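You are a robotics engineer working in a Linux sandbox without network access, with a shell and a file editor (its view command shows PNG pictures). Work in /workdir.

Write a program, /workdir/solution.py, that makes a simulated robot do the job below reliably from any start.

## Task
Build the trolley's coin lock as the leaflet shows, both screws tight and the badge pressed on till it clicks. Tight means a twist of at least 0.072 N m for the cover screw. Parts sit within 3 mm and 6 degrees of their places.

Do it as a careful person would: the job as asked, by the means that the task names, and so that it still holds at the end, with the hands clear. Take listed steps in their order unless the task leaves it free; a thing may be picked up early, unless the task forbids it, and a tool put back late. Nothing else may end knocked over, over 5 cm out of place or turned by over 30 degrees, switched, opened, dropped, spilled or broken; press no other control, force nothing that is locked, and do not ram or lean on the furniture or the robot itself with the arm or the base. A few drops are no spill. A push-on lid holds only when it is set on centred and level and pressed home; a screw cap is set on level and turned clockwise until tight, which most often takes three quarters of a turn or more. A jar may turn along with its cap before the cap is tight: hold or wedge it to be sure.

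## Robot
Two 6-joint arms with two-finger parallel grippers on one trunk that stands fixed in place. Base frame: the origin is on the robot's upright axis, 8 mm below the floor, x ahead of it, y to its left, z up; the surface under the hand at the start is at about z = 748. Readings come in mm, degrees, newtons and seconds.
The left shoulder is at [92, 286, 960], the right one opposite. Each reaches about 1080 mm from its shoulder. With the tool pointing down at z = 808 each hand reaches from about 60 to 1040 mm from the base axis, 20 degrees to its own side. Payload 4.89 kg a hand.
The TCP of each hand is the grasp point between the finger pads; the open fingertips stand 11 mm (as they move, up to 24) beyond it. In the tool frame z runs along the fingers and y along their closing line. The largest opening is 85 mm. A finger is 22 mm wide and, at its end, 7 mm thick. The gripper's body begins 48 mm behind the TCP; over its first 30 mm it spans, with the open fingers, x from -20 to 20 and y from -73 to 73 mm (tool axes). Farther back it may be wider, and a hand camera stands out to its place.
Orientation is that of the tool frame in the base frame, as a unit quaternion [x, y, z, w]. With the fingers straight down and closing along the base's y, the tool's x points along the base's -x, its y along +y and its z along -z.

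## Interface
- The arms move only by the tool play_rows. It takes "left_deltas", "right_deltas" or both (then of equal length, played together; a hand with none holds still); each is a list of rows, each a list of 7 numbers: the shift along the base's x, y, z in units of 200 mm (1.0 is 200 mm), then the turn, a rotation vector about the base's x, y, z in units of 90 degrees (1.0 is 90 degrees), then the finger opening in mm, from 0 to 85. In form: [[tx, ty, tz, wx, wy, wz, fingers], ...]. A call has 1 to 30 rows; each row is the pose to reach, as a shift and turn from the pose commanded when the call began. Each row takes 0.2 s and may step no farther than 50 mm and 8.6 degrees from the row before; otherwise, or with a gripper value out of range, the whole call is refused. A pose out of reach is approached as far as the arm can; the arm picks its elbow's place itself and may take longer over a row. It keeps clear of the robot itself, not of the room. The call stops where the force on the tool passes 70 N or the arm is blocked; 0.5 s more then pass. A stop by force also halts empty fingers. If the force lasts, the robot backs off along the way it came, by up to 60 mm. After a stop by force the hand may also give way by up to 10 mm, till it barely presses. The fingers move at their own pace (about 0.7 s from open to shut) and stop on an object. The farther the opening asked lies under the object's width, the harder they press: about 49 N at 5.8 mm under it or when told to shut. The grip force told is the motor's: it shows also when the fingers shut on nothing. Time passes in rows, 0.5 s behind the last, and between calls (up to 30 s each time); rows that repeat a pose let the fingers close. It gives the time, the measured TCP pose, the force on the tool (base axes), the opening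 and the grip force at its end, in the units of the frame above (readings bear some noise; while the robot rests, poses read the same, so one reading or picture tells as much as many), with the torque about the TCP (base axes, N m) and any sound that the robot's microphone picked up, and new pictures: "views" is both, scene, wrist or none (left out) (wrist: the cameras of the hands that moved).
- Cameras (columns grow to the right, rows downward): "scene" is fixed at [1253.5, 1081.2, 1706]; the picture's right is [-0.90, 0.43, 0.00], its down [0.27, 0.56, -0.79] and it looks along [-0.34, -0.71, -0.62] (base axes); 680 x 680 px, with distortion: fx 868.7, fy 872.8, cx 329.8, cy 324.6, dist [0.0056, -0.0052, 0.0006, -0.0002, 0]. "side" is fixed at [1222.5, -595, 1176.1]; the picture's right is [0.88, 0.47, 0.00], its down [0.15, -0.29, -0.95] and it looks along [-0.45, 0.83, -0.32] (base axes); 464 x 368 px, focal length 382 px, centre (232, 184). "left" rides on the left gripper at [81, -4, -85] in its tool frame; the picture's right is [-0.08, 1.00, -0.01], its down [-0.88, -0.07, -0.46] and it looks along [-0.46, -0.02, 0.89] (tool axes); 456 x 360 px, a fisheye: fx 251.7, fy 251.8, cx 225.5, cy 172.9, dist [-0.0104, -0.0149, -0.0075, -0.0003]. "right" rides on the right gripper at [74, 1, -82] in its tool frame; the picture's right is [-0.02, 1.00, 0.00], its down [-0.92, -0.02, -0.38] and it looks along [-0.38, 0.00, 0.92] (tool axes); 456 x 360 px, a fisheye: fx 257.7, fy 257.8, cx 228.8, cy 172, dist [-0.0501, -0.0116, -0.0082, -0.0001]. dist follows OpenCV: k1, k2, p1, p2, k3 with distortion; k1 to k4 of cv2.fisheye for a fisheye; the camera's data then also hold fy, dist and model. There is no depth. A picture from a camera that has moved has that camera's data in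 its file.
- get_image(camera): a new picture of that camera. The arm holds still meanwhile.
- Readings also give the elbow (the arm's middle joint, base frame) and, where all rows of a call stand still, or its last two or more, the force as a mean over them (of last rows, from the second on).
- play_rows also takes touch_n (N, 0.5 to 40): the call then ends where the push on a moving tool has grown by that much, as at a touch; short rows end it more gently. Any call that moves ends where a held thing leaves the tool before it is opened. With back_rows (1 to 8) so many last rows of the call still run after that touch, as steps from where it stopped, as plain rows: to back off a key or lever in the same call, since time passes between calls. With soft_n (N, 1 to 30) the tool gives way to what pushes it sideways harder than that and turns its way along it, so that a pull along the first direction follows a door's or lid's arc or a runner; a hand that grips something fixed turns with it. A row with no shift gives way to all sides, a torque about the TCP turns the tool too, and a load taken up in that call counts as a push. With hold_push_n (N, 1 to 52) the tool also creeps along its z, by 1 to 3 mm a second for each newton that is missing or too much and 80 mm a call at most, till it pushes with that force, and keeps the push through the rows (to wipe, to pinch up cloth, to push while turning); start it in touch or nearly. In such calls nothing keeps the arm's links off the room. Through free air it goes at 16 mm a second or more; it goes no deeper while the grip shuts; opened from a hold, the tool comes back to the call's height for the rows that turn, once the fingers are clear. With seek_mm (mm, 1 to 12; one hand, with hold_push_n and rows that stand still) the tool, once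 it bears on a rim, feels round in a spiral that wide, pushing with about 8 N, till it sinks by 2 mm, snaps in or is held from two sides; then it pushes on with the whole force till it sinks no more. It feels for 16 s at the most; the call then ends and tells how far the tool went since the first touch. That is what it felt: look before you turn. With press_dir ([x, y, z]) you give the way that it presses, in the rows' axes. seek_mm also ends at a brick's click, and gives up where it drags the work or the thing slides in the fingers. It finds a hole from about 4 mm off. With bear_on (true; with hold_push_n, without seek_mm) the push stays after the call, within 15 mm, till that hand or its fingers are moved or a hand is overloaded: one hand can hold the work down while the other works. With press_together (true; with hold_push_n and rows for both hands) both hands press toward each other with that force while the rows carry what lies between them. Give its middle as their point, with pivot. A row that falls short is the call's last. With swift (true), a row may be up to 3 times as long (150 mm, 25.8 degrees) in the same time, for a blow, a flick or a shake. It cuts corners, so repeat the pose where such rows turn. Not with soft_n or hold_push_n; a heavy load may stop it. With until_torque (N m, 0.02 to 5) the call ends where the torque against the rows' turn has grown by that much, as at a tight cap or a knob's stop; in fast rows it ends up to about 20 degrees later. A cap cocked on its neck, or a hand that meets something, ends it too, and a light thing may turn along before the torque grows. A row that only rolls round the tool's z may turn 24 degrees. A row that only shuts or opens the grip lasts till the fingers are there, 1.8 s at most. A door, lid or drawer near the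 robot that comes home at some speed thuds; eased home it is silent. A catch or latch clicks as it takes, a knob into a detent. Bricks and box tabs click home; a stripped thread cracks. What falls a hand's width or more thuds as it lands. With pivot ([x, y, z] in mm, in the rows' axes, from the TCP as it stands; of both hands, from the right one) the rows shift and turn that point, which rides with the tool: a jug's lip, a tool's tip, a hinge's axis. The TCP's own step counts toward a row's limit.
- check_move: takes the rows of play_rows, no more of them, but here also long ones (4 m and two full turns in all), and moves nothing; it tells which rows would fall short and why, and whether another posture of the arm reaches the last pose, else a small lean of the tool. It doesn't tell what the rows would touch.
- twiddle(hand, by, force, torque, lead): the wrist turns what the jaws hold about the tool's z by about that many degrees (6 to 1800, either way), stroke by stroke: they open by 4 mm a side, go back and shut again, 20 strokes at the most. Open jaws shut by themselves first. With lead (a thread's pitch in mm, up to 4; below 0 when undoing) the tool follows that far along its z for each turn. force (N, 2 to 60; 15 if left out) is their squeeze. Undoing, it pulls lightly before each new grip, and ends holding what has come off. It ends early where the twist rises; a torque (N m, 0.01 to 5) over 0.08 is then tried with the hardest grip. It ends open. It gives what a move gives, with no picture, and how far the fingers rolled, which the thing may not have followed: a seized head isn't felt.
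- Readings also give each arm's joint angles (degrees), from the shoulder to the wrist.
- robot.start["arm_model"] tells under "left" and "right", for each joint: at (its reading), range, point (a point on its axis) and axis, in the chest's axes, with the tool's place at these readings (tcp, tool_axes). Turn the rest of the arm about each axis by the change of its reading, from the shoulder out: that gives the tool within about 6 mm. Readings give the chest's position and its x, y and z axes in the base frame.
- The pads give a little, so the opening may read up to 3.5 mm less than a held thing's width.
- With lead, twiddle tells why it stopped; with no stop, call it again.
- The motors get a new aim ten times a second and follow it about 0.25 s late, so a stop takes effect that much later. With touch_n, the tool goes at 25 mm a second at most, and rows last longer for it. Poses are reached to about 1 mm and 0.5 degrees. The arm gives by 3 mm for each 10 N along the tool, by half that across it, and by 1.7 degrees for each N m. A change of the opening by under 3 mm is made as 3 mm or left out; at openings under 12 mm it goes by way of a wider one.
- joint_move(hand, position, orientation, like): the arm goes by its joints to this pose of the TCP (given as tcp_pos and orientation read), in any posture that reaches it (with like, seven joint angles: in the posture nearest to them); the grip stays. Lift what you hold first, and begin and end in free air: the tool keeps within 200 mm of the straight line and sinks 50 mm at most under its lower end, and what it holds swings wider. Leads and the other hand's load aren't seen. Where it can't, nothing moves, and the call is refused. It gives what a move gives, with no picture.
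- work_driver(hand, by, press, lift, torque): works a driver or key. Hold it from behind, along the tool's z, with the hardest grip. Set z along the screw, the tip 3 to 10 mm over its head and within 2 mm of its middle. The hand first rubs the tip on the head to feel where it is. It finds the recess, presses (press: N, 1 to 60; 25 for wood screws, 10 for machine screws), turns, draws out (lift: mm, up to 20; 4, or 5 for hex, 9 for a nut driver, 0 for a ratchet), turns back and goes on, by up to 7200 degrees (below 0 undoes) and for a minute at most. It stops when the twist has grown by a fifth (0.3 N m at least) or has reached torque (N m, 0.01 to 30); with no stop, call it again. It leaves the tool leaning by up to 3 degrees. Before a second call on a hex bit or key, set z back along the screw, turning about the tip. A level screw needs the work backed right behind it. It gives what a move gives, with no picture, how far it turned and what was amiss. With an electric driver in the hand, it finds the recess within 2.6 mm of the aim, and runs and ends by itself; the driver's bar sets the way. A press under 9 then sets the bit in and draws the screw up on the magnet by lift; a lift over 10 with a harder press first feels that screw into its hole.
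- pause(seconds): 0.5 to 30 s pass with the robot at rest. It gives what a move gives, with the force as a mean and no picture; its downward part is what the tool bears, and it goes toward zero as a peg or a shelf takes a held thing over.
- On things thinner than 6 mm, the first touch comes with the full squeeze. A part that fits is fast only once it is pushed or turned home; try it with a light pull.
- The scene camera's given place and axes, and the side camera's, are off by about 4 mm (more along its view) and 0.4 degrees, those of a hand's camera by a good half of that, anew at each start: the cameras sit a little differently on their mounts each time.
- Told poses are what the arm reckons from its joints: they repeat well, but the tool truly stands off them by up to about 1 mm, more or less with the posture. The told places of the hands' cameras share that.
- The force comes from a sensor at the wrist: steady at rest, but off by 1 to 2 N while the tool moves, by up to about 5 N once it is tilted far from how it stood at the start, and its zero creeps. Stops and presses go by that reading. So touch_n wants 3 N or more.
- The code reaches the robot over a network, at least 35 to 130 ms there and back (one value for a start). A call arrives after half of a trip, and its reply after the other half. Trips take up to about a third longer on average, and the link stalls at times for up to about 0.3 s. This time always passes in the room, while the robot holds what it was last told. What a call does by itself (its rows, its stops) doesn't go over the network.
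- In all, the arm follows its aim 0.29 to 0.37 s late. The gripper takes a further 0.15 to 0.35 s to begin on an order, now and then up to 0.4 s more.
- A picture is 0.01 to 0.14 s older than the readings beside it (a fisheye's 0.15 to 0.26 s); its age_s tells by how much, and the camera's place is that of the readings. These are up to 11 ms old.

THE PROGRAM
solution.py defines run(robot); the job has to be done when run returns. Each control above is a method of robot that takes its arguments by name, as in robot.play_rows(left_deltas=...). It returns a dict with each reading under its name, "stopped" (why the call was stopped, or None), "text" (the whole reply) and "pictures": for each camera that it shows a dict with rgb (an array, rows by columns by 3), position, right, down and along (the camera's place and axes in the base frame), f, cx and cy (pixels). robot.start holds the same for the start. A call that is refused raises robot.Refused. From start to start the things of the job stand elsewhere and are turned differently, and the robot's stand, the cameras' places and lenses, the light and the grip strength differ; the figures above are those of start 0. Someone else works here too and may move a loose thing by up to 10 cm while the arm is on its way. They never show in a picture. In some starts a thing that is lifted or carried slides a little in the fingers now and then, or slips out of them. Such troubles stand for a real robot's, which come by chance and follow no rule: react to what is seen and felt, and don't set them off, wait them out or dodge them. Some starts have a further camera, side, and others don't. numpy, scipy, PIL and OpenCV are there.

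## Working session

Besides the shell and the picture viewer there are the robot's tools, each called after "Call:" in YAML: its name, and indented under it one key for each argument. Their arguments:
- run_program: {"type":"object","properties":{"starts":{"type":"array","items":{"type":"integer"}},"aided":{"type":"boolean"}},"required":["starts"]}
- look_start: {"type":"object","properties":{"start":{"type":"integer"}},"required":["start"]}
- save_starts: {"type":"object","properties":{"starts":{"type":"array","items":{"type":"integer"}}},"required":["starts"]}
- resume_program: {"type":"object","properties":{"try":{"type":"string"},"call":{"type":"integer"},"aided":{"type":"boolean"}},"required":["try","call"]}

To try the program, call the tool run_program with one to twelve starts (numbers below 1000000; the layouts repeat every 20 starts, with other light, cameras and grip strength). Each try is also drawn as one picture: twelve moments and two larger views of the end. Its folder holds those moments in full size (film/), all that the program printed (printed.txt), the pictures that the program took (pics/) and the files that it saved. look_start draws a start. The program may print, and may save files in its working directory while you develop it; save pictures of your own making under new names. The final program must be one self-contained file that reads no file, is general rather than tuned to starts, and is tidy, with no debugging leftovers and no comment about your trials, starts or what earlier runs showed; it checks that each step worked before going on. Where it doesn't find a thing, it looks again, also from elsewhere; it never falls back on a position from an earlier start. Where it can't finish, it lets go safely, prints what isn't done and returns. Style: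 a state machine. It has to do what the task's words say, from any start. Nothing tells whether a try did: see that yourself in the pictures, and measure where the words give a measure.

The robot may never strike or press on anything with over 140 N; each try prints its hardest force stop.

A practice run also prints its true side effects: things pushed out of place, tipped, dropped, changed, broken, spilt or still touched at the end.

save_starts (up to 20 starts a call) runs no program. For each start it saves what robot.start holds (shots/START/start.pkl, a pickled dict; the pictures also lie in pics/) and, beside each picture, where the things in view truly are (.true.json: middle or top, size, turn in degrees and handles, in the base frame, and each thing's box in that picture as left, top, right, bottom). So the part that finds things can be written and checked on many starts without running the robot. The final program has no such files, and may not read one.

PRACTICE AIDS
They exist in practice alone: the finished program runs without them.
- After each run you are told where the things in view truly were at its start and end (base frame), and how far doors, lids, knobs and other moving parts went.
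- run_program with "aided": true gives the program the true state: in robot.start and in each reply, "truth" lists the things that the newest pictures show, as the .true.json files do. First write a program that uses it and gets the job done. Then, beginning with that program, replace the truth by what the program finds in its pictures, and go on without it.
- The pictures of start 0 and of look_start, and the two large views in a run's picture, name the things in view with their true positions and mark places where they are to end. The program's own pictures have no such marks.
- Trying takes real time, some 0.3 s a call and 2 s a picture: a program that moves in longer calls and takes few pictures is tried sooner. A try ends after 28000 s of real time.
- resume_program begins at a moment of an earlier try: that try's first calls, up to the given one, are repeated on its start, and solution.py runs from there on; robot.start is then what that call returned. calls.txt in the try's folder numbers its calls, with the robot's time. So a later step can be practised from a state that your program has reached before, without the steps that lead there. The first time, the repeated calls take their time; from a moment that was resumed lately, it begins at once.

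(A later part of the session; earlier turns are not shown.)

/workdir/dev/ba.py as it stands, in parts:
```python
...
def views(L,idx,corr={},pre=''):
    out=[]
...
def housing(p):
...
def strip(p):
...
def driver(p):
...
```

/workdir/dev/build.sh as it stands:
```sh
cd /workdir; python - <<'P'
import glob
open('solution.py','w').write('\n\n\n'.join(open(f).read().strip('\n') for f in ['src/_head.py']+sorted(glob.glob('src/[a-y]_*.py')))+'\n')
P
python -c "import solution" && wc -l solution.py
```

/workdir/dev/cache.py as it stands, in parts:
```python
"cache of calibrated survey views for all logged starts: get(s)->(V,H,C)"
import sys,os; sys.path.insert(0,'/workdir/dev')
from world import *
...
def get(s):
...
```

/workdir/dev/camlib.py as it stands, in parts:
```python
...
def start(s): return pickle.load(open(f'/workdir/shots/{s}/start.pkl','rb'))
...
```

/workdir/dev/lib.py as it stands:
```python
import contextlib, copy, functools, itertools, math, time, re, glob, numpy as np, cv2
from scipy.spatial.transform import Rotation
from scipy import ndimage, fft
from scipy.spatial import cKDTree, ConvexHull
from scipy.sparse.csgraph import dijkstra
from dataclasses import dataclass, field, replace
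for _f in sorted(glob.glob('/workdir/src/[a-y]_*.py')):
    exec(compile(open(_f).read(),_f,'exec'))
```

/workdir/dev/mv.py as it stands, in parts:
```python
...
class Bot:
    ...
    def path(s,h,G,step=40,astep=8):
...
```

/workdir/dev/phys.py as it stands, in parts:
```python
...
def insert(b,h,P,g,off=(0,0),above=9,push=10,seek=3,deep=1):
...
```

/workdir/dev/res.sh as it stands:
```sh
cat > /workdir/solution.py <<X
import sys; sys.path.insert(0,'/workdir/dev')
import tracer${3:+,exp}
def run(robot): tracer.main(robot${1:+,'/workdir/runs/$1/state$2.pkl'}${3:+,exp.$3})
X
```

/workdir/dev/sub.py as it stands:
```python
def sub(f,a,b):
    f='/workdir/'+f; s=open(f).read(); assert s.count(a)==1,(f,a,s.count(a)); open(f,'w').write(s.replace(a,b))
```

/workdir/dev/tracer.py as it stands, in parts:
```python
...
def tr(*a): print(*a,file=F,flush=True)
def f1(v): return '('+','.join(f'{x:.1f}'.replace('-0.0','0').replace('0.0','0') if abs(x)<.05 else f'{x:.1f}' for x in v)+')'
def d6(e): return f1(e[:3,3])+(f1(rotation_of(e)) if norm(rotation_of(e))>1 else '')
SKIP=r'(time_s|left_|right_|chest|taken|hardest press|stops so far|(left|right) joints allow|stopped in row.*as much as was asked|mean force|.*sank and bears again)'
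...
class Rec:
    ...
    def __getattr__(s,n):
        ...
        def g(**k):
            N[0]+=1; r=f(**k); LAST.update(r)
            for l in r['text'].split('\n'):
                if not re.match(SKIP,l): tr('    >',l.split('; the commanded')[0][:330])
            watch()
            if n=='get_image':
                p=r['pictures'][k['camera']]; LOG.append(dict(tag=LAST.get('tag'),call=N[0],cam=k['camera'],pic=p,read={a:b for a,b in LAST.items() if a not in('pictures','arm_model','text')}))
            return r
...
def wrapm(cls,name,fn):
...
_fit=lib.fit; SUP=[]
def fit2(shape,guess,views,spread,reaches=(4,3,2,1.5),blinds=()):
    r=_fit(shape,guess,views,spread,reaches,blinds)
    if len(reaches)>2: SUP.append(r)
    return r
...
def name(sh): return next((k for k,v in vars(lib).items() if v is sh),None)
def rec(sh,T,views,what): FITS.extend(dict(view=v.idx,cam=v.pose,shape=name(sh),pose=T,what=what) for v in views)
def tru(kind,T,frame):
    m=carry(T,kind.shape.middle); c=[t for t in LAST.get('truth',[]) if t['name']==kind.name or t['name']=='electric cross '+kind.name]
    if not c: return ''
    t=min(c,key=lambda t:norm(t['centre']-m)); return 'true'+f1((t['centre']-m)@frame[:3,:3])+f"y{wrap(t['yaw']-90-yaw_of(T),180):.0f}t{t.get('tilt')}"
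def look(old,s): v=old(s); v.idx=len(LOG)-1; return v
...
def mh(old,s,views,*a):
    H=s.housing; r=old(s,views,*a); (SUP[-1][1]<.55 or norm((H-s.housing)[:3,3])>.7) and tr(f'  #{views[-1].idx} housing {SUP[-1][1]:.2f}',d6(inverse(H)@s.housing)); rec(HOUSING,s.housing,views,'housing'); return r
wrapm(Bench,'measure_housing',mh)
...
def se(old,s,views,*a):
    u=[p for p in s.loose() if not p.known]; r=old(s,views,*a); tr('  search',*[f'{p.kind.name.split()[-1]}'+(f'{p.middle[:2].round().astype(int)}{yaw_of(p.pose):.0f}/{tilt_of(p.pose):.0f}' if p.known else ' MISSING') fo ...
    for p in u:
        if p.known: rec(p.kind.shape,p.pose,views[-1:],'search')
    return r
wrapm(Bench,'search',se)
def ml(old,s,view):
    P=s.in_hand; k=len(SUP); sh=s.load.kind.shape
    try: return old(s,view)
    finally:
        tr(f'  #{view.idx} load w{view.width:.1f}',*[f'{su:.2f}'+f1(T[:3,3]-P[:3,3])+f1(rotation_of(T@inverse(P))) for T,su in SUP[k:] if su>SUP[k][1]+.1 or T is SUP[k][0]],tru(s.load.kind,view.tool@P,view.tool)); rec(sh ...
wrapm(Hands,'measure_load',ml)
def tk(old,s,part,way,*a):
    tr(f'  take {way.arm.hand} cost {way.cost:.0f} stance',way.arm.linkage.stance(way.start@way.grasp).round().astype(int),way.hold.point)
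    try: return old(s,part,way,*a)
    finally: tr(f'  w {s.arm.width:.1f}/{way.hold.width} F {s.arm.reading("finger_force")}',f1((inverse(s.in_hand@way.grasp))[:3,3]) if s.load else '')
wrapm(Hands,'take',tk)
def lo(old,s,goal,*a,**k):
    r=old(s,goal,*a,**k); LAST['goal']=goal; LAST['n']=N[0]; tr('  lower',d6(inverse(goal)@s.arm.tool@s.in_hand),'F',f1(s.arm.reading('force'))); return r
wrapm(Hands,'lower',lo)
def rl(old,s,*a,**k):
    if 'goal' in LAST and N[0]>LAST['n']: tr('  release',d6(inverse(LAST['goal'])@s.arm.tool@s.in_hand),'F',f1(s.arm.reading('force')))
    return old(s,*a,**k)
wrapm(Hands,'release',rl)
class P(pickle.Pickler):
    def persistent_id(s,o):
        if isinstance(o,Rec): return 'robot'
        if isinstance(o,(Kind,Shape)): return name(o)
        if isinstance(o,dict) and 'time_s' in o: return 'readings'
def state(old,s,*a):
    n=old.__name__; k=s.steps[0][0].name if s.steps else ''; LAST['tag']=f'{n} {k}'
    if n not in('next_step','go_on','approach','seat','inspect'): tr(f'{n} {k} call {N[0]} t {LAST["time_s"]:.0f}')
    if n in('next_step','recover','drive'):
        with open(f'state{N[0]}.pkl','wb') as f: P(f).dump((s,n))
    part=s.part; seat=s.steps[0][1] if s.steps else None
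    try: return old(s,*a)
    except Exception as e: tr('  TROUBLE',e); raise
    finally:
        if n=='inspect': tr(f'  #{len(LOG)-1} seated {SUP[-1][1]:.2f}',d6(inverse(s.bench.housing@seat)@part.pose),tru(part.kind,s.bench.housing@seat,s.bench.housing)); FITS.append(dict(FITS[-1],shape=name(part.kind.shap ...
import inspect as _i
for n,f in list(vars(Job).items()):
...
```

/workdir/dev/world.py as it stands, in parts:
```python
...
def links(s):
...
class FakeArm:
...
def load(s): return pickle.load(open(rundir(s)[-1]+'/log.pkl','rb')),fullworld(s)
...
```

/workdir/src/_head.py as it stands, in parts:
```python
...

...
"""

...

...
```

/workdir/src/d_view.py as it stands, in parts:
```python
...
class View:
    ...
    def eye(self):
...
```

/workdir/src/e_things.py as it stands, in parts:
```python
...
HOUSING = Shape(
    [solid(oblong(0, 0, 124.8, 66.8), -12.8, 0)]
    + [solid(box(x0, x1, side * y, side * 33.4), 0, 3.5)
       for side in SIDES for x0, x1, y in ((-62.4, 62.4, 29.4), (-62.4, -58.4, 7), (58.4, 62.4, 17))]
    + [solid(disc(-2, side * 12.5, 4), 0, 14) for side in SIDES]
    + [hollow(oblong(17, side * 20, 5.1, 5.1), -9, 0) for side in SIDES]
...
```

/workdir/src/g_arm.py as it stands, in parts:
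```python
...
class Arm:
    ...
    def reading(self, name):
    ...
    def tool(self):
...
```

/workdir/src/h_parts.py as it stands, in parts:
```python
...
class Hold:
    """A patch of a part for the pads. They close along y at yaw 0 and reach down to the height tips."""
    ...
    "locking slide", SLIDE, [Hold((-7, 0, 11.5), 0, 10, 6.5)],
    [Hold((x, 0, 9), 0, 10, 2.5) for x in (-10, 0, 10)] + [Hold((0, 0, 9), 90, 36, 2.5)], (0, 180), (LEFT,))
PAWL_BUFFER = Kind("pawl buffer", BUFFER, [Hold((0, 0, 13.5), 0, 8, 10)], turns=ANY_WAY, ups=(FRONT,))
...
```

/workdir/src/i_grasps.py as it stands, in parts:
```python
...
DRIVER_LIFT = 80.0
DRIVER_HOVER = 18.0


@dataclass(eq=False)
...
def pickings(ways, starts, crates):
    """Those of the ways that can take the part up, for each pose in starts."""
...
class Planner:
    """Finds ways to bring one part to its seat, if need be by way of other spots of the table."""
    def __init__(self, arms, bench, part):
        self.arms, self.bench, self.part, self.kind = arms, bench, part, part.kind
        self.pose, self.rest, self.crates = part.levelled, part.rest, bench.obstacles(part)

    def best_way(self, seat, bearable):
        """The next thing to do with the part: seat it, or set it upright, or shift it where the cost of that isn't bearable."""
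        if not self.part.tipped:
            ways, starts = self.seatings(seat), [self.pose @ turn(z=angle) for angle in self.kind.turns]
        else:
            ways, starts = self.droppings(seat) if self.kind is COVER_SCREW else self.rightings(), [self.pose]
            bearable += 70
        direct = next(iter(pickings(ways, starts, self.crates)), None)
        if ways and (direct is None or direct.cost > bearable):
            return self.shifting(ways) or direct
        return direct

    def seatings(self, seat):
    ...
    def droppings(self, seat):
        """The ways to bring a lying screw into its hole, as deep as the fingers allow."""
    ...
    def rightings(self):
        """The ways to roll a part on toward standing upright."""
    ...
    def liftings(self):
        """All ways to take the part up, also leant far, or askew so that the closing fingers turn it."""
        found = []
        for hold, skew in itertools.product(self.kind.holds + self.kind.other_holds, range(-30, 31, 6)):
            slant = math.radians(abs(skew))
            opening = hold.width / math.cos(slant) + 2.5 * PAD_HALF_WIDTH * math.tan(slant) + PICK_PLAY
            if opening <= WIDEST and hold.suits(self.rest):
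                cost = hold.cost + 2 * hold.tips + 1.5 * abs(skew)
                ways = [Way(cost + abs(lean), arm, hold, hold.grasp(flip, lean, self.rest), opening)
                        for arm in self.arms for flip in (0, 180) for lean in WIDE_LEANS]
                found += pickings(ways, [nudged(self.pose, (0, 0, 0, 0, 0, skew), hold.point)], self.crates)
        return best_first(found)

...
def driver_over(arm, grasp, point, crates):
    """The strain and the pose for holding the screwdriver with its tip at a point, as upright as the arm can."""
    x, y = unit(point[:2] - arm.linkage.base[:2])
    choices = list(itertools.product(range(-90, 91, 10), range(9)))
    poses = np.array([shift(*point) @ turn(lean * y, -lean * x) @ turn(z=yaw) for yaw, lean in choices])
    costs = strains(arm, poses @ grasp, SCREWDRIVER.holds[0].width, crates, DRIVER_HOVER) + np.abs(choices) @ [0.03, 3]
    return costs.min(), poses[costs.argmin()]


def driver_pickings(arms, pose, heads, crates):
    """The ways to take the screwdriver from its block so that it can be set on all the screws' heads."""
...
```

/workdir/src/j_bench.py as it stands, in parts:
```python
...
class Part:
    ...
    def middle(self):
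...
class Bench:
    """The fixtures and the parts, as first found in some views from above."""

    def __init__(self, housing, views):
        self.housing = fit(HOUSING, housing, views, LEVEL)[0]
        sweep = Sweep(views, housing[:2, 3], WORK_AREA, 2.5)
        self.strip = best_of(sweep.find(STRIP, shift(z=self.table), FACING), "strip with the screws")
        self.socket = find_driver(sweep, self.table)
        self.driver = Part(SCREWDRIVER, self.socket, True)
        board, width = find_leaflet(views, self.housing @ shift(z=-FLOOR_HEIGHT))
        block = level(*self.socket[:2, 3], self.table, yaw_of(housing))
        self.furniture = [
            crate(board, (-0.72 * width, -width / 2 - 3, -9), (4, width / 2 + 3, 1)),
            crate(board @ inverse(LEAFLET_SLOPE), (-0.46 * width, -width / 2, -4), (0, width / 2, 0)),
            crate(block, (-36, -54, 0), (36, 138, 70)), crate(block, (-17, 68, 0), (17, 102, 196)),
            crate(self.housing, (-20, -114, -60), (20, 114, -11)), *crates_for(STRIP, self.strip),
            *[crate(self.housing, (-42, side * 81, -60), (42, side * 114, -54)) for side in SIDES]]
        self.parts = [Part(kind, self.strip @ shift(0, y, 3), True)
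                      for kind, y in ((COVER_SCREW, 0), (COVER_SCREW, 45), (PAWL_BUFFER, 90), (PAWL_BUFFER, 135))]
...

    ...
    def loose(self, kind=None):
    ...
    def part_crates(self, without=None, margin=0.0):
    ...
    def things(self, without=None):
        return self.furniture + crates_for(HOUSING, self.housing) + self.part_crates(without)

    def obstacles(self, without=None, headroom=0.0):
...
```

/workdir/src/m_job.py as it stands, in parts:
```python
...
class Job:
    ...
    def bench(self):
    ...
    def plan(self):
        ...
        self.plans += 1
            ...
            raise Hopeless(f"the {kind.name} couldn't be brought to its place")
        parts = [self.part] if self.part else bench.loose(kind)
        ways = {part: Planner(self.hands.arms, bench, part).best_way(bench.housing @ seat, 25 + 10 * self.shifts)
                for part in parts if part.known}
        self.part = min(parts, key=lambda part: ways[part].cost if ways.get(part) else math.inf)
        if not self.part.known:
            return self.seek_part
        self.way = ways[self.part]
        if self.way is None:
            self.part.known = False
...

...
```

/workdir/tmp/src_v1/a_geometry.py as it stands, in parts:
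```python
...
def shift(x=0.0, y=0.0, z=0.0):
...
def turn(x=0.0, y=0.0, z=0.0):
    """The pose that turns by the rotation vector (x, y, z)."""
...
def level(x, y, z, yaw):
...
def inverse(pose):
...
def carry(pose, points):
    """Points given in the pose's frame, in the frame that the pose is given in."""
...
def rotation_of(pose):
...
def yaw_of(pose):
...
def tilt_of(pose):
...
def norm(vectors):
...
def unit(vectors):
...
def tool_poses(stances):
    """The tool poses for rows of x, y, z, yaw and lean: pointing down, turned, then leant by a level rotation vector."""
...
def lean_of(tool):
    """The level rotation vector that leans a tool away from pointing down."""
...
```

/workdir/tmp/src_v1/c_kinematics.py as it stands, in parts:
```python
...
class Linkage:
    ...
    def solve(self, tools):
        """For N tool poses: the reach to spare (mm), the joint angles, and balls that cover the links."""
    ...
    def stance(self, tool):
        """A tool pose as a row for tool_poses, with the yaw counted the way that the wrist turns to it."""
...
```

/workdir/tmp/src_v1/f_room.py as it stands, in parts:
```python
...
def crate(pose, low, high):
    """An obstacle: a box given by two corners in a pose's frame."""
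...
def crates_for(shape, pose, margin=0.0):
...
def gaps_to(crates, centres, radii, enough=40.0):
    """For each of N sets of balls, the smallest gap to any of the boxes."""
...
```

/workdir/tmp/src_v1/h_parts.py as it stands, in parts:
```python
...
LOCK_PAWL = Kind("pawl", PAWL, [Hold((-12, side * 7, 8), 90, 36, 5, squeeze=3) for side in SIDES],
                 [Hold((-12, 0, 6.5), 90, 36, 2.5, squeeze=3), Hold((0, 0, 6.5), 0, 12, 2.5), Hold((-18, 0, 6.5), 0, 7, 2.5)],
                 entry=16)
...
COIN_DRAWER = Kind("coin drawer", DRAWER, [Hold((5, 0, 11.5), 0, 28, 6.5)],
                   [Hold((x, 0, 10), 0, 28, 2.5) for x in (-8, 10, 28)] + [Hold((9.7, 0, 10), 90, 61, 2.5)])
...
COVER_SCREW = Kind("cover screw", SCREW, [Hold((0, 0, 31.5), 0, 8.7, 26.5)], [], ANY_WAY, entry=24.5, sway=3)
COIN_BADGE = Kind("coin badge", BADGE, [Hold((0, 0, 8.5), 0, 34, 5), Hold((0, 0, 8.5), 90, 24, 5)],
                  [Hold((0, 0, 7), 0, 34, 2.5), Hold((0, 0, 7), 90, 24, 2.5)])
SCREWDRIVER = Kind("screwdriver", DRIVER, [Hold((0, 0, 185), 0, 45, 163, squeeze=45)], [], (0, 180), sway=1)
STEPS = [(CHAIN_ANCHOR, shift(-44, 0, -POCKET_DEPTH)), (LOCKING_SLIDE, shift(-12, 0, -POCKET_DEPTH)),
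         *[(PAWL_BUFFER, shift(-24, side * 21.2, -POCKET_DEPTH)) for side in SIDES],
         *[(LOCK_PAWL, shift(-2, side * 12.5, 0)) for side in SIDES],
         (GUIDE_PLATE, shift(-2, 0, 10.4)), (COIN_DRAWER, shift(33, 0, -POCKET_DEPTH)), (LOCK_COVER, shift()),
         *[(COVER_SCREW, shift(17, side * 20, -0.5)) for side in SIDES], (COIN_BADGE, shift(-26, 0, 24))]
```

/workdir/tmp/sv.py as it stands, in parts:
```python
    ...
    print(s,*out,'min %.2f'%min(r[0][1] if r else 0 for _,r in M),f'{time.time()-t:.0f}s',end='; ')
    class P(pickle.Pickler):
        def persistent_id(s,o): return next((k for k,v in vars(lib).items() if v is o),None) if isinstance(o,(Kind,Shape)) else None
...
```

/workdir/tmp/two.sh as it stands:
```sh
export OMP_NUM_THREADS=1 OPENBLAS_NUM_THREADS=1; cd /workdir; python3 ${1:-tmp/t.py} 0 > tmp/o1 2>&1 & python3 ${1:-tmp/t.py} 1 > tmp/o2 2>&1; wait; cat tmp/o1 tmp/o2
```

```bash
cd /workdir && python - <<'E'
import sys; sys.path.insert(0,'/workdir/dev')
from sub import sub
sub('src/i_grasps.py','DRIVER_HOVER = 18.0\n','DRIVER_HOVER = 18.0\nWIDE_LEANS = range(-66, 67, 6)\n')
open('dev/cache.py','a').write('''def getbench(s):
    import lib
    class U(pickle.Unpickler):
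        def persistent_load(s,k): return getattr(lib,k)
    return U(open(f'/workdir/tmp/bench{s}.pkl','rb')).load(),[FakeArm(h,k) for h,k in links(s%20).items()]
def desc(w):
    return f"{w.arm.hand[0].upper()}{w.cost:.0f}/{norm(lean_of(w.start@w.grasp)):.0f}>{norm(lean_of(w.goal@w.grasp)):.0f}"
def chain(B,arms,part,seat,most=5):
    "plans until seated; returns list of ways (None at the end if stuck)"
    out=[]
    for k in range(most):
        w=Planner(arms,B,part).best_way(B.housing@seat,25+10*k); out.append(w)
        if w is None: break
        part.pose=w.goal
        if w.seats: break
    else: out.append(None)
    return out
''')
E
cat > tmp/plan.py <<'E'
import sys; sys.path.insert(0,'/workdir/dev')
from cache import *
for s in range(40+int(sys.argv[1]),60,2):
    B,arms=getbench(s); t=time.time(); out=[]
    for kind,seat in STEPS:
        p=B.loose(kind)[0]; c=chain(B,arms,p,seat)
        if len(c)>1 or c[0] is None: out.append(kind.name.split()[-1][:3]+':'+','.join(desc(w) if w else 'NONE' for w in c[:-1]+[w for w in c[-1:] if not w or w.cost>10]))
        p.pose,p.seat=B.housing@seat,seat
    heads=[carry(B.housing@se,SCREW_HEAD) for k,se in STEPS if k is COVER_SCREW]; p.known=False
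    w=driver_pickings(arms,B.driver.levelled,heads,B.obstacles(B.driver))
    print(s,*out,'drv',w and (w[0].arm.hand[0],round(w[0].cost),[round(tilt_of(driver_over(w[0].arm,w[0].grasp,h,B.obstacles(B.driver))[1])) for h in heads]),f'{time.time()-t:.0f}s')
E
sh tmp/two.sh tmp/plan.py
```

```text
40 anc:R43/12>12 sli:L41/30>30 cov:L51/24>24 drv ('l', 0, [0, 0]) 18s
42 drv ('l', 0, [0, 0]) 10s
44 cov:L44/0>0 bad:L139/54>54 drv ('l', 15, [2, 4]) 17s
46 sli:R84/36>36 dra:L59/30>30 drv ('l', 0, [0, 0]) 14s
48 pla:L37/24>24 drv ('l', 0, [0, 0]) 11s
50 sli:R21/12>12 drv ('l', 12, [1, 4]) 13s
52 anc:L53/18>18 dra:NONE cov:L43/18>18 drv ('l', 0, [0, 0]) 17s
54 anc:R43/30>30 dra:R17/0>0 cov:L35/0>0 drv ('l', 0, [0, 0]) 18s
56 drv ('l', 18, [3, 6]) 10s
58 paw:L38/18>18 cov:L72/18>18 drv ('l', 0, [0, 0]) 17s
41 anc:R87/42>42 paw:R27/6>6 paw:R13/0>0 pla:R16/0>0 drv ('l', 0, [0, 0]) 18s
43 anc:R29/18>18 dra:L124/36>36 drv ('l', 0, [0, 0]) 14s
45 cov:L53/18>18 drv ('l', 0, [0, 0]) 15s
47 cov:L43/6>6 bad:L103/42>42 drv ('l', 9, [0, 3]) 18s
49 drv ('l', 0, [0, 0]) 11s
51 dra:R44/24>24 drv ('l', 0, [0, 0]) 12s
53 bad:L50/12>12 drv ('l', 0, [0, 0]) 13s
55 anc:L60/30>30 drv ('l', 15, [3, 5]) 12s
57 bad:R33/24>24 drv ('l', 15, [3, 5]) 14s
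59 paw:L281/42>42,L32/18>18 bad:R70/30>30 drv ('l', 21, [4, 7]) 18s
```

```bash
cd /workdir && cat > tmp/t.py <<'E'
import sys; sys.path.insert(0,'/workdir/dev')
from cache import *
import lib
np.set_printoptions(precision=0)
for s,kind,i in [(52,COIN_DRAWER,0),(59,LOCK_PAWL,0),(44,COIN_BADGE,0),(43,COIN_DRAWER,0)]:
    B,arms=getbench(s); p=B.loose(kind)[i]; cr=B.obstacles(p); print(s,p.middle,round(yaw_of(p.pose)),'H',B.housing[:3,3],'leaf',inverse(cr[0][0])[:3,3],cr[0][1])
    for a in arms:
        o=unit(p.middle[:2]-a.linkage.base[:2]); hd=np.degrees(np.arctan2(o[1],o[0])); print(' ',a.hand,'dist',round(norm(p.middle[:2]-a.linkage.base[:2])),'hd',round(hd))
        for d in(-40,-20,0,20,40):
            q=carry(turn(z=d),[*o,0]); T=tool_poses([(*p.middle+[0,0,15],hd,l*q[1],-l*q[0]) for l in range(12,61,8)])@shift(z=-12)
            sp,_,c,r=a.linkage.solve(T); g=gaps_to(cr[:1],c,r); print('    ',d,' '.join(f'{x:.0f}/{y:.0f}' for x,y in zip(sp,g)))
E
python tmp/t.py
```

```text
52 [1018.  -88.  745.] 4 H [790.  84. 797.] leaf [591. -60. 885.] [170. 236.   5.]
  left dist 1084 hd -28
     -40 -120/-4 -96/-2 -74/2 -57/5 -44/9 -38/15 -39/24
     -20 -111/-1 -81/1 -56/5 -35/11 -20/19 -12/29 -11/40
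     0 -108/2 -77/6 -50/12 -28/9 -13/5 -8/-0 -8/-7
     20 -111/6 -82/-1 -58/-9 -38/-20 -24/-29 -17/-42 -17/-49
     40 -120/1 -97/-13 -78/-27 -62/-38 -53/-56 -49/-56 -53/-57
  right dist 1013 hd 19
     -40 -49/-51 -26/-64 -8/-54 8/-56 18/-60 21/-57 17/-59
     -20 -40/-54 -11/-60 13/-59 33/-62 46/-58 53/-60 53/-58
     0 -37/-49 -8/-48 21/-44 43/-42 58/-39 67/-37 68/-34
     20 -40/-40 -10/-31 16/-22 36/-14 51/-4 59/4 59/-2
     40 -49/-32 -25/-18 -8/-3 14/-2 27/-4 33/-7 32/-4
59 [990. 156. 741.] -127 H [812. -40. 796.] leaf [ 575. -169.  877.] [164. 228.   5.]
  left dist 967 hd -16
     -40 -8/40 22/40 43/40 61/40 73/40 80/40 78/40
     -20 7/40 37/40 62/40 83/40 98/40 105/40 105/40
     0 10/40 41/40 68/40 89/40 104/40 113/40 113/40
     20 7/40 35/40 60/40 79/40 92/40 98/40 97/40
     40 -8/40 21/40 40/40 54/40 63/40 66/40 61/28
  right dist 1094 hd 32
     -40 -130/-51 -107/-63 -88/-54 -73/-56 -63/-60 -60/-60 -63/-60
     -20 -121/-52 -93/-61 -68/-53 -49/-61 -35/-64 -28/-63 -28/-63
     0 -118/-55 -87/-55 -60/-61 -39/-58 -23/-56 -14/-60 -13/-62
     20 -121/-60 -92/-54 -66/-57 -45/-61 -30/-56 -22/-58 -22/-64
     40 -130/-64 -106/-62 -85/-57 -67/-52 -55/-61 -48/-57 -49/-61
44 [1021.  233.  740.] -5 H [790. -41. 795.] leaf [ 601. -164.  862.] [147. 205.   5.]
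  left dist 980 hd -11
     -40 -15/40 10/40 31/40 48/40 61/40 67/40 66/40
     -20 -8/40 24/40 50/40 70/40 85/40 93/40 92/40
     0 -8/40 28/40 55/40 77/40 92/40 100/40 101/40
     20 -8/40 23/40 47/40 67/40 80/40 86/40 85/40
     40 -15/40 8/40 27/40 42/40 51/40 54/40 49/40
  right dist 1162 hd 34
     -40 -199/-62 -176/-52 -156/-59 -141/-62 -131/-58 -127/-57 -130/-56
     -20 -190/-64 -161/-52 -137/-64 -117/-56 -103/-54 -96/-58 -95/-60
     0 -187/-60 -156/-58 -129/-55 -108/-59 -92/-60 -83/-53 -80/-59
     20 -190/-55 -160/-62 -135/-58 -114/-53 -99/-63 -91/-54 -90/-61
     40 -199/-50 -175/-52 -153/-57 -136/-63 -123/-58 -117/-54 -118/-63
43 [1004.  -10.  754.] -153 H [785.  36. 807.] leaf [611. -44. 884.] [160. 222.   5.]
  left dist 1037 hd -25
     -40 -74/8 -49/6 -28/6 -10/10 3/0 10/-1 10/8
     -20 -65/10 -35/13 -9/15 13/-9 28/-9 37/-12 37/-12
     0 -61/10 -30/15 -8/20 19/3 35/7 44/5 46/1
     20 -65/12 -36/18 -11/15 9/8 23/8 30/3 31/-11
     40 -74/13 -51/10 -31/-5 -15/-19 -8/-38 -8/-50 -8/-58
  right dist 1029 hd 23
     -40 -65/-60 -42/-56 -22/-56 -8/-62 3/-55 7/-60 3/-56
     -20 -56/-58 -27/-59 -8/-53 18/-59 32/-61 39/-60 39/-63
     0 -53/-58 -21/-59 6/-61 28/-58 44/-56 53/-55 55/-54
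     20 -56/-56 -26/-48 -4/-38 21/-28 37/-18 45/-10 46/-2
     40 -65/-49 -40/-33 -19/-19 -8/-4 12/9 19/22 18/34
```

```bash
cd /workdir && python - <<'E'
import sys; sys.path.insert(0,'/workdir/dev')
from sub import sub
sub('src/i_grasps.py','[0.03, 3]','[0.03, 6]')
sub('src/j_bench.py','''        self.furniture = [
            crate(board, (-0.72 * width, -width / 2 - 3, -9), (4, width / 2 + 3, 1)),
''','''        self.leaflet, self.closer = crate(board, (-0.72 * width, -width / 2 - 3, -9), (4, width / 2 + 3, 1)), 0
        self.furniture = [
''')
sub('src/j_bench.py','''        return self.furniture + crates_for(HOUSING, self.housing) + self.part_crates(without)''','''        into, half = self.leaflet
        leaflet = into, half - np.multiply(self.closer, (1, 1, 0.3))
        return [leaflet, *self.furniture, *crates_for(HOUSING, self.housing), *self.part_crates(without)]''')
sub('src/j_bench.py','''    """The fixtures and the parts, as first found in some views from above."""''','''    """The fixtures and the parts, as first found in some views from above.

    closer tells by how much the margin round the leaflet is cut, so that an arm can reach past it.
    """''')
sub('src/i_grasps.py','''        self.pose, self.rest, self.crates = part.levelled, part.rest, bench.obstacles(part)

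    def best_way(self, seat, bearable):
        """The next thing to do with the part: seat it, or set it upright, or shift it where the cost of that isn't bearable."""
''','''        self.pose, self.rest, self.crates = part.levelled, part.rest, []

    def best_way(self, seat, bearable):
        """The next thing to do with the part, as far from the leaflet as can be; or None."""
        for self.bench.closer in (0, 4, 8, 12):
            self.crates = self.bench.obstacles(self.part)
            way = self.next_way(seat, bearable)
            if way:
                return way
        return None

    def next_way(self, seat, bearable):
        """A way to seat the part or to set it upright, or to shift it first where the cost of that isn't bearable."""
''')
sub('src/m_job.py','''        parts = [self.part] if self.part else bench.loose(kind)
        ways = {part: Planner(self.hands.arms, bench, part).best_way(bench.housing @ seat, 25 + 10 * self.shifts)
                for part in parts if part.known}
        self.part = min(parts, key=lambda part: ways[part].cost if ways.get(part) else math.inf)
        if not self.part.known:
            return self.seek_part
        self.way = ways[self.part]
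''','''        arms, goal = self.hands.arms, bench.housing @ seat
        self.part = self.part or min(bench.loose(kind), key=lambda part: Planner(arms, bench, part).effort(goal))
        if not self.part.known:
            return self.seek_part
        self.way = Planner(arms, bench, self.part).best_way(goal, 25 + 10 * self.shifts)
''')
sub('src/i_grasps.py','''        self.pose, self.rest, self.crates = part.levelled, part.rest, []
''','''        self.pose, self.rest, self.crates = part.levelled, part.rest, bench.obstacles(part)
        self.starts = [self.pose] if part.tipped else [self.pose @ turn(z=angle) for angle in part.kind.turns]

    def effort(self, seat):
        """The cost of seating the part straight from where it is."""
        ways = pickings(self.seatings(seat), self.starts, self.crates)
        return (ways[0].cost if ways else 1000) + 1000 * (not self.part.known)
''')
sub('src/i_grasps.py','''            ways, starts = self.seatings(seat), [self.pose @ turn(z=angle) for angle in self.kind.turns]
        else:
            ways, starts = self.droppings(seat) if self.kind is COVER_SCREW else self.rightings(), [self.pose]
            bearable += 70
        direct = next(iter(pickings(ways, starts, self.crates)), None)''','''            ways = self.seatings(seat)
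        else:
            ways, bearable = self.droppings(seat) if self.kind is COVER_SCREW else self.rightings(), bearable + 90
        direct = next(iter(pickings(ways, self.starts, self.crates)), None)''')
sub('src/h_parts.py','''[Hold((x, 0, 9), 0, 10, 2.5) for x in (-10, 0, 10)]''','''[Hold((x, 0, 9), 0, 10, 2.5, abs(x) / 2) for x in (-12, 0, 12)]''')
sub('dev/cache.py','''    return U(open(f'/workdir/tmp/bench{s}.pkl','rb')).load(),''','''    B=U(open(f'/workdir/tmp/bench{s}.pkl','rb')).load()
    if not hasattr(B,'leaflet'): B.leaflet=B.furniture.pop(0); B.closer=0
    return B,''')
E
cat > tmp/t.py <<'E'
import sys; sys.path.insert(0,'/workdir/dev')
from cache import *
rng=np.random.default_rng(int(sys.argv[1]))
if sys.argv[1]=='0':
    B,arms=getbench(52); w=Planner(arms,B,B.loose(COIN_DRAWER)[0]).best_way(B.housing@STEPS[7][1],25); print(w and desc(w),B.closer)
for s in range(40+int(sys.argv[1]),60,2):
    out=[]
    for k in range(8):
        B,arms=getbench(s); kind,seat=STEPS[k%2]; p=B.loose(kind)[0]
        while 1:
            T=shift(*unit(rng.normal(size=2))*rng.uniform(50,100))@p.pose
            if gaps_to(B.things(p),carry(T,kind.shape.points)[None],0)[0]>10: break
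        p.pose=T; w=Planner(arms,B,p).best_way(B.housing@seat,25); d=min(norm((p.middle-a.linkage.base)[:2]) for a in arms)
        if not w or B.closer or w.cost>130: out.append(f'{kind.name[0]}{d:.0f}:'+(f'{desc(w)}c{B.closer}' if w else 'NONE'))
    if out: print(s,*out)
E
time sh tmp/two.sh
```

```text
R165/54>54 12
40 l1060:NONE
46 l1070:L120/42>42c8
41 c1058:R176/48>48c0 c1096:NONE c1110:NONE
57 c797:L297/18>18c0
real	1m18.689s
user	2m30.350s
sys	0m0.270s
```

```bash
cd /workdir && python - <<'E'
import sys; sys.path.insert(0,'/workdir/dev')
from sub import sub
sub('src/i_grasps.py','range(-30, 31, 6)','range(-42, 43, 6)')
sub('src/i_grasps.py','cost = hold.cost + 2 * hold.tips + 1.5 * abs(skew)','cost = hold.cost + 2 * hold.tips + abs(skew) + 0.03 * skew**2')
s=open('dev/tracer.py').read()
s=s.replace('''def fit2(shape,guess,views,spread,reaches=(4,3,2,1.5),blinds=()):
    r=_fit(shape,guess,views,spread,reaches,blinds)''','''def fit2(shape,guess,views,spread,reaches=(4,3,2,1.5),blinds=(),pivot=None):
    r=_fit(shape,guess,views,spread,reaches,blinds,pivot)''')
a=s.index('def ml('); b=s.index('class P(')
s=s[:a]+'''def ml(old,s,view):
    P=inverse(s.way.grasp); k=s.load.kind; old(s,view); pt=s.way.hold.point
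    fr=level(*view.tool[:3,3],math.degrees(math.atan2(-view.tool[0,1],view.tool[1,1]))); G=inverse(fr)@view.tool@P; T,su=SUP[-1]; ch=not np.allclose(P,s.in_hand)
    vb(ch or su<.45,f'  #{view.idx} load {su:.2f}','CH' if ch else '',f1(carry(T,pt)-carry(G,pt))+f1(rotation_of(T@inverse(G))),tru(k,view.tool@s.in_hand,fr)); rec(k.shape,view.tool@s.in_hand,[view],'load')
wrapm(Hands,'measure_load',ml)
def tk(old,s,part,way,*a):
    try: return old(s,part,way,*a)
    finally: vb(way.cost>60 or not s.load or abs(s.arm.width-way.hold.width)>1.2,f'  take {way.arm.hand} cost {way.cost:.0f}',way.arm.linkage.stance(way.start@way.grasp).round().astype(int),way.hold.point,f'w {s.arm.width:.1f}/{way.hold.width} F {s.arm.reading("finger_force")} closer {s.bench.closer}')
wrapm(Hands,'take',tk)
def lo(old,s,goal,*a,**k):
    r=old(s,goal,*a,**k); LAST['goal']=goal; LAST['n']=N[0]; vb(abs(r)>1.8,'  lower',d6(inverse(goal)@s.arm.tool@s.in_hand),'F',f1(s.arm.reading('force'))); return r
wrapm(Hands,'lower',lo)
def rl(old,s,*a,**k):
    if 'goal' in LAST and N[0]>LAST['n']: e=inverse(LAST['goal'])@s.arm.tool@s.in_hand; vb(norm(e[:3,3])>1.8,'  release',d6(e),'F',f1(s.arm.reading('force')))
    return old(s,*a,**k)
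wrapm(Hands,'release',rl)
def ru(old,s,part,views,m):
    r=sorted(old(s,part,views,m),key=lambda e:-e[1]); k=part.kind
    tr('  rummage',[v.idx for v in views],*[f'{me:.2f}@{carry(T,k.shape.middle).round().astype(int)}/{tilt_of(T):.0f}' for T,me in r[:3]],tru(k,r[0][0],np.eye(4)) if r else ''); r and rec(k.shape,r[0][0],views,'search'); return r
wrapm(Bench,'rummage',ru)
def si(old,s,part,goal,views):
    k=len(SUP); r=old(s,part,goal,views); e=inverse(goal)@part.pose
    vb(not r or norm(e[:3,3])>1.7 or norm(rotation_of(e))>2.5 or SUP[k][1]<.55,f'  #{views[-1].idx} sits {r}',*[f'{su:.2f}' for _,su in SUP[k:]],d6(e),tru(part.kind,goal,s.housing)); rec(part.kind.shape,part.pose,views,'inspect'); return r
wrapm(Bench,'sits',si)
'''+s[b:]
a=s.index("    finally:\n        if n=='inspect'"); b=s.index('import inspect')
s=s[:a]+s[b:]
s=s.replace("def f1(v)","def vb(show,*a): tr(('' if show else '.')+a[0],*a[1:])\ndef f1(v)")
s=s.replace("(SUP[-1][1]<.55 or norm((H-s.housing)[:3,3])>.7) and tr(","vb(SUP[-1][1]<.5 or norm((H-s.housing)[:3,3])>1.6,")
s=s.replace("if not re.match(SKIP,l): tr('    >',","if not re.match(SKIP,l): vb(not re.match('turned|stopped: the twist',l),'    >',")
s=s.replace("if n not in('next_step','go_on','approach','seat','inspect'): tr(f'{n} {k} call {N[0]} t {LAST[\"time_s\"]:.0f}')","if n not in('next_step','go_on'): tr(f'@{n} {k.split()[-1] if k else k} {N[0]}')")
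s=s.replace("if n in('next_step','recover','drive'):","if n in('go_on','plan'):")
s=s.replace("tr('  search',","vb(len(u)<8 or not all(p.known for p in u),'  search',")
s=s.replace("if not c: return ''\n","if kind is SCREWDRIVER: m=carry(T,[0,0,48.5]); c=[t for t in LAST.get('truth',[]) if t['name'].endswith('shaft')]\n    if not c: return ''\n").replace("t['yaw']-90","t.get('yaw',0)-90")
open('dev/tracer.py','w').write(s)
open('dev/tr.py','w').write('''"tr.py RUN.. : the notable lines of traces (-v: all, optional from-call to-call)"
import sys,glob
v='-v' in sys.argv; A=[a for a in sys.argv[1:] if a!='-v']; lo,hi=(list(map(int,A[1:]))+[9999])[:2] if A[1:] else (0,9999)
for f in sorted(glob.glob(f'/workdir/runs/{A[0]}*/trace.txt')):
    print('=====',f.split('/')[-2]); head=''; n=lo
    for l in open(f):
        if l[0]=='@': head=l.strip(); n=int(l.split()[-1])
        elif (v or l[0]!='.') and lo<=n<=hi: print(head,l.strip('. \\n').replace('tool went since the first touch','').replace('(0,0,','(,')); head=' '
''')
E
sed -i 's/^for s in range(40+int/for s in [] and range(40+int/' tmp/t.py; python tmp/t.py 0; sh dev/res.sh
```

```text
R211/48>48 0
```

```bash
cd /workdir && sh dev/build.sh && (python -m pyflakes solution.py || python -m pylint --version || true) 2>&1 | head -5; cat > dev/lint.py <<'E'
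import ast,builtins,symtable,re
src=open('/workdir/solution.py').read(); top=symtable.symtable(src,'s','exec'); G={s.get_name() for s in top.get_symbols() if s.is_assigned() or s.is_imported() or s.is_namespace()}
def walk(t):
    for s in t.get_symbols():
        n=s.get_name()
        if s.is_global() and s.is_referenced() and n not in G and not hasattr(builtins,n): print('undefined',n,t.get_name())
    for c in t.get_children(): walk(c)
walk(top)
names=G|{n.name for n in ast.walk(ast.parse(src)) if isinstance(n,ast.FunctionDef)}|set(re.findall(r'self\.(\w+)',src))
print('unused',[n for n in names if len(re.findall(r'\b'+n+r'\b',src))<2])
print('long',[i+1 for i,l in enumerate(src.split('\n')) if len(l)>125])
E
python dev/lint.py; sh dev/res.sh
```

```text
1861 solution.py
python3.13: No module named pyflakes
python3.13: No module named pylint
unused []
long [733, 1195, 1601]
```

Call:
run_program:
  starts: [72,79,42,66]
  aided: true

```text
start 72: the program ran to its end; ended at 154 s after 45 calls; force stops 0; side effects: none; picture: runs/027_start72/film.png
truly, at the start (base frame, mm): coin drawer middle [1018.0, -88.0, 746.0], turned 94.0 degrees; locking slide middle [929.0, -153.0, 746.0], turned 124.0 degrees; chain anchor middle [794.0, 464.0, 746.0], turned -179.0 degrees; pawl buffer middle [882.0, 294.0, 749.0], turned 95.0 degrees; pawl middle [744.0, -50.0, 743.0], turned 77.0 degrees; pawl buffer middle [878.0, 339.0, 749.0], turned 95.0 degrees; pawl middle [836.0, -146.0, 743.0], turned -68.0 degrees; guide plate middle [830.0, -243.0, 743.0], turned 72.0 degrees; lock cover middle [795.0, 283.0, 752.0], turned 74.0 degrees; cover screw middle [890.0, 204.0, 758.0], turned 95.0 degrees; cover screw middle [886.0, 249.0, 758.0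], turned 95.0 degrees; coin badge middle [752.0, -129.0, 744.0], turned -161.0 degrees; electric cross screwdriver middle [723.0, 398.0, 897.0], turned 95.0 degrees; way bar (green end pushed in: it drives in; red: o middle [728.0, 398.0, 847.0], slid to 5.0 (shut -5.0, open 5.0); leaflet middle [574.0, -68.0, 881.0], turned 100.0 degrees; cross screwdriver middle [713.0, 482.0, 839.0], turned 95.0 degrees
truly, at the end (base frame, mm): coin drawer middle [1018.0, -88.0, 746.0], turned 94.0 degrees; locking slide middle [929.0, -153.0, 746.0], turned 124.0 degrees; chain anchor middle [780.0, 540.0, 744.0], turned 163.0 degrees; pawl buffer middle [882.0, 294.0, 749.0], turned 95.0 degrees; pawl middle [744.0, -50.0, 743.0], turned 77.0 degrees; pawl buffer middle [878.0, 339.0, 749.0], turned 95.0 degrees; pawl middle [836.0, -146.0, 743.0], turned -68.0 degrees; guide plate middle [830.0, -243.0, 743.0], turned 72.0 degrees; lock cover middle [795.0, 283.0, 752.0], turned 74.0 degrees; cover screw middle [890.0, 204.0, 758.0], turned 95.0 degrees; cover screw middle [886.0, 249.0, 758.0], turned 95.0 degrees; coin badge middle [752.0, -129.0, 744.0], turned -161.0 degrees; electric cross screwdriver middle [723.0, 398.0, 897.0], turned 95.0 degrees; cross screwdriver middle [713.0, 482.0, 839.0], turned 95.0 degrees; stock carton middle [575.0, -467.0, 791.0], turned 93.0 degrees; way bar (green end pushed in: it drives in; red: o middle [728.0, 398.0, 847.0], slid to 5.0 (shut -5.0, open 5.0)
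truly, parts that move: way bar (green end pushed in: it drives in; red: o slides from -5 (shut) to 5 (open) mm: 5 at the start, 5 to 5 on the way, 5 at the end; electric cross screwdriver shaft turns from 0 (shut) to 360 (open) degrees: 0 at the start, 0 to 0 on the way, 0 at the end
Trouble: the left arm has no clear route
Trouble: the left arm has no clear route
Trouble: the left arm has no clear route
Trouble: the left arm has no clear route
Trouble: the left arm has no clear route
Trouble: the left arm has no clear route
Trouble: the left arm has no clear route
Trouble: the left arm has no clear route
Not done: seat the chain anchor, seat the locking slide, seat the pawl buffer, seat the pawl buffer, seat the pawl, seat the pawl, seat the guide plate, seat the coin drawer, seat the lock cover, seat the cover screw, seat the cover screw, seat the coin badge, tighten a cover screw, tighten a cover screw, press the badge on

start 79: the program ran to its end; ended at 940 s after 392 calls; force stops 0; side effects: none; picture: runs/027_start79/film.png
truly, at the start (base frame, mm): coin drawer middle [812.0, -239.0, 744.0], turned 114.0 degrees; locking slide middle [939.0, -146.0, 744.0], turned -69.0 degrees; chain anchor middle [778.0, -391.0, 744.0], turned 109.0 degrees; pawl buffer middle [923.0, 159.0, 747.0], turned 90.0 degrees; pawl middle [989.0, 155.0, 741.0], turned -37.0 degrees; pawl buffer middle [923.0, 204.0, 747.0], turned 90.0 degrees; pawl middle [712.0, -188.0, 741.0], turned 113.0 degrees; guide plate middle [944.0, -295.0, 741.0], turned 82.0 degrees; lock cover middle [684.0, 164.0, 750.0], turned 98.0 degrees; cover screw middle [922.0, 69.0, 756.0], turned 90.0 degrees; cover screw middle [923.0, 114.0, 756.0], turned 90.0 degrees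; coin badge middle [1009.0, -273.0, 742.0], turned -14.0 degrees; leaflet middle [557.0, -170.0, 876.0], turned 87.0 degrees; stock carton middle [557.0, 436.0, 774.0], turned 70.0 degrees; stock carton middle [529.0, -536.0, 791.0], turned 93.0 degrees
truly, at the end (base frame, mm): coin drawer middle [855.0, -40.0, 799.0], turned 90.0 degrees; locking slide middle [799.0, -40.0, 799.0], turned -90.0 degrees; chain anchor middle [755.0, -39.0, 799.0], turned 89.0 degrees; pawl middle [797.0, -52.0, 801.0], turned 91.0 degrees; pawl middle [798.0, -27.0, 801.0], turned 89.0 degrees; guide plate middle [797.0, -39.0, 812.0], turned 90.0 degrees; lock cover middle [811.0, -40.0, 810.0], turned 89.0 degrees; cover screw middle [828.0, -60.0, 808.0], turned -22.0 degrees; cover screw middle [829.0, -20.0, 808.0], turned -127.0 degrees; coin badge middle [785.0, -39.0, 826.0], turned 90.0 degrees; stock carton middle [529.0, -536.0, 791.0], turned 93.0 degrees; stock carton middle [557.0, 436.0, 774.0], turned 70.0 degrees; electric cross screwdriver middle [775.0, 276.0, 895.0], turned 89.0 degrees; cross screwdriver middle [774.0, 363.0, 837.0], turned 90.0 degrees; leaflet middle [557.0, -170.0, 876.0], turned 87.0 degrees
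truly, parts that move: way bar (green end pushed in: it drives in; red: o slides from -5 (shut) to 5 (open) mm: 5 at the start, 5 to 5 on the way, 5 at the end; electric cross screwdriver shaft turns from 0 (shut) to 360 (open) degrees: 0 at the start, -3898.6 to 0 on the way, -3898.6 at the end
Trouble: the pawl wasn't gripped
Trouble: the pawl wasn't gripped
Trouble: the pawl wasn't gripped

start 42: the program ran to its end; ended at 789 s after 322 calls; force stops 0; side effects: none; picture: runs/027_start42/film.png
truly, at the start (base frame, mm): coin drawer middle [884.0, 201.0, 739.0], turned 73.0 degrees; locking slide middle [801.0, -5.0, 739.0], turned -63.0 degrees; chain anchor middle [889.0, -154.0, 739.0], turned 115.0 degrees; pawl buffer middle [799.0, 437.0, 743.0], turned 104.0 degrees; pawl middle [843.0, 100.0, 737.0], turned 122.0 degrees; pawl buffer middle [788.0, 481.0, 743.0], turned 104.0 degrees; pawl middle [728.0, 54.0, 737.0], turned 81.0 degrees; guide plate middle [893.0, -37.0, 737.0], turned 137.0 degrees; lock cover middle [669.0, 400.0, 745.0], turned 114.0 degrees; cover screw middle [820.0, 350.0, 751.0], turned 104.0 degrees; cover screw middle [810.0, 393.0, 751.0], turned 104.0 degrees; coin badge middle [843.0, 515.0, 737.0], turned 69.0 degrees; electric cross screwdriver middle [627.0, 516.0, 891.0], turned 104.0 degrees; leaflet middle [527.0, 96.0, 869.0], turned 97.0 degrees; way bar (green end pushed in: it drives in; red: o middle [631.0, 517.0, 840.0], slid to 5.0 (shut -5.0, open 5.0); cross screwdriver middle [604.0, 598.0, 833.0], turned 104.0 degrees
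truly, at the end (base frame, mm): coin drawer middle [782.0, 227.0, 794.0], turned 104.0 degrees; locking slide middle [727.0, 214.0, 794.0], turned 104.0 degrees; chain anchor middle [685.0, 204.0, 794.0], turned 103.0 degrees; pawl buffer middle [711.0, 232.0, 795.0], turned 172.0 degrees; pawl middle [723.0, 225.0, 797.0], turned 104.0 degrees; pawl buffer middle [721.0, 191.0, 795.0], turned 13.0 degrees; guide plate middle [726.0, 213.0, 807.0], turned 104.0 degrees; lock cover middle [740.0, 216.0, 805.0], turned 104.0 degrees; cover screw middle [751.0, 240.0, 804.0], turned -23.0 degrees; cover screw middle [761.0, 201.0, 804.0], turned -11.0 degrees; coin badge middle [714.0, 210.0, 822.0], turned 104.0 degrees; electric cross screwdriver middle [627.0, 514.0, 891.0], turned 104.0 degrees; way bar (green end pushed in: it drives in; red: o middle [632.0, 516.0, 840.0], slid to 5.0 (shut -5.0, open 5.0); cross screwdriver middle [604.0, 598.0, 833.0], turned 104.0 degrees; electric cross screwdriver shaft middle [626.0, 516.0, 787.0], turned to -3977.6 degrees (shut 0.0, open 360.0); stock carton middle [644.0, -315.0, 785.0], turned 142.0 degrees
truly, parts that move: way bar (green end pushed in: it drives in; red: o slides from -5 (shut) to 5 (open) mm: 5 at the start, 5 to 5 on the way, 5 at the end; electric cross screwdriver shaft turns from 0 (shut) to 360 (open) degrees: 0 at the start, -3977.6 to 0 on the way, -3977.6 at the end

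start 66: the program ran to its end; ended at 550 s after 257 calls; force stops 0; side effects: none; picture: runs/027_start66/film.png
truly, at the start (base frame, mm): coin drawer middle [976.0, -20.0, 752.0], turned 100.0 degrees; locking slide middle [988.0, -81.0, 752.0], turned 95.0 degrees; chain anchor middle [889.0, -151.0, 752.0], turned 101.0 degrees; pawl buffer middle [883.0, 292.0, 755.0], turned 93.0 degrees; pawl middle [792.0, -95.0, 749.0], turned 114.0 degrees; pawl buffer middle [881.0, 337.0, 755.0], turned 93.0 degrees; pawl middle [886.0, -192.0, 749.0], turned 89.0 degrees; guide plate middle [818.0, -187.0, 749.0], turned 115.0 degrees; lock cover middle [642.0, 224.0, 758.0], turned 114.0 degrees; cover screw middle [889.0, 202.0, 764.0], turned 93.0 degrees; cover screw middle [886.0, 247.0, 764.0], turned 93.0 degrees; coin badge middle [870.0, 390.0, 750.0], turned 74.0 degrees; electric cross screwdriver middle [728.0, 401.0, 903.0], turned 93.0 degrees; leaflet middle [598.0, -66.0, 873.0], turned 106.0 degrees; way bar (green end pushed in: it drives in; red: o middle [733.0, 401.0, 853.0], slid to 5.0 (shut -5.0, open 5.0); cross screwdriver middle [721.0, 486.0, 845.0], turned 93.0 degrees
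truly, at the end (base frame, mm): coin drawer middle [976.0, -20.0, 752.0], turned 100.0 degrees; locking slide middle [773.0, 86.0, 807.0], turned -86.0 degrees; chain anchor middle [729.0, 83.0, 807.0], turned 94.0 degrees; pawl buffer middle [747.0, 67.0, 808.0], turned 150.0 degrees; pawl middle [767.0, 70.0, 813.0], turned -84.0 degrees; pawl buffer middle [760.0, 106.0, 807.0], turned 170.0 degrees; pawl middle [770.0, 98.0, 809.0], turned 93.0 degrees; guide plate middle [818.0, -187.0, 749.0], turned 115.0 degrees; lock cover middle [642.0, 224.0, 758.0], turned 114.0 degrees; cover screw middle [889.0, 202.0, 764.0], turned 93.0 degrees; cover screw middle [886.0, 247.0, 764.0], turned 93.0 degrees; coin badge middle [870.0, 390.0, 750.0], turned 74.0 degrees; electric cross screwdriver middle [728.0, 401.0, 903.0], turned 93.0 degrees; stock carton middle [567.0, -445.0, 798.0], turned 84.0 degrees; cross screwdriver middle [721.0, 486.0, 845.0], turned 93.0 degrees; stock carton middle [490.0, 555.0, 786.0], turned 98.0 degrees
truly, parts that move: way bar (green end pushed in: it drives in; red: o slides from -5 (shut) to 5 (open) mm: 5 at the start, 5 to 5 on the way, 5 at the end; electric cross screwdriver shaft turns from 0 (shut) to 360 (open) degrees: 0 at the start, 0 to 0 on the way, 0 at the end
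Trouble: what the left hand held slipped out
Trouble: there is no way to take the pawl
Trouble: there is no way to take the pawl
Trouble: there is no way to take the pawl
Trouble: there is no way to take the pawl
Trouble: there is no way to take the pawl
Trouble: there is no way to take the pawl
Trouble: the pawl couldn't be brought to its place
Not done: seat the pawl, seat the guide plate, seat the coin drawer, seat the lock cover, seat the cover screw, seat the cover screw, seat the coin badge, tighten a cover screw, tighten a cover screw, press the badge on
```

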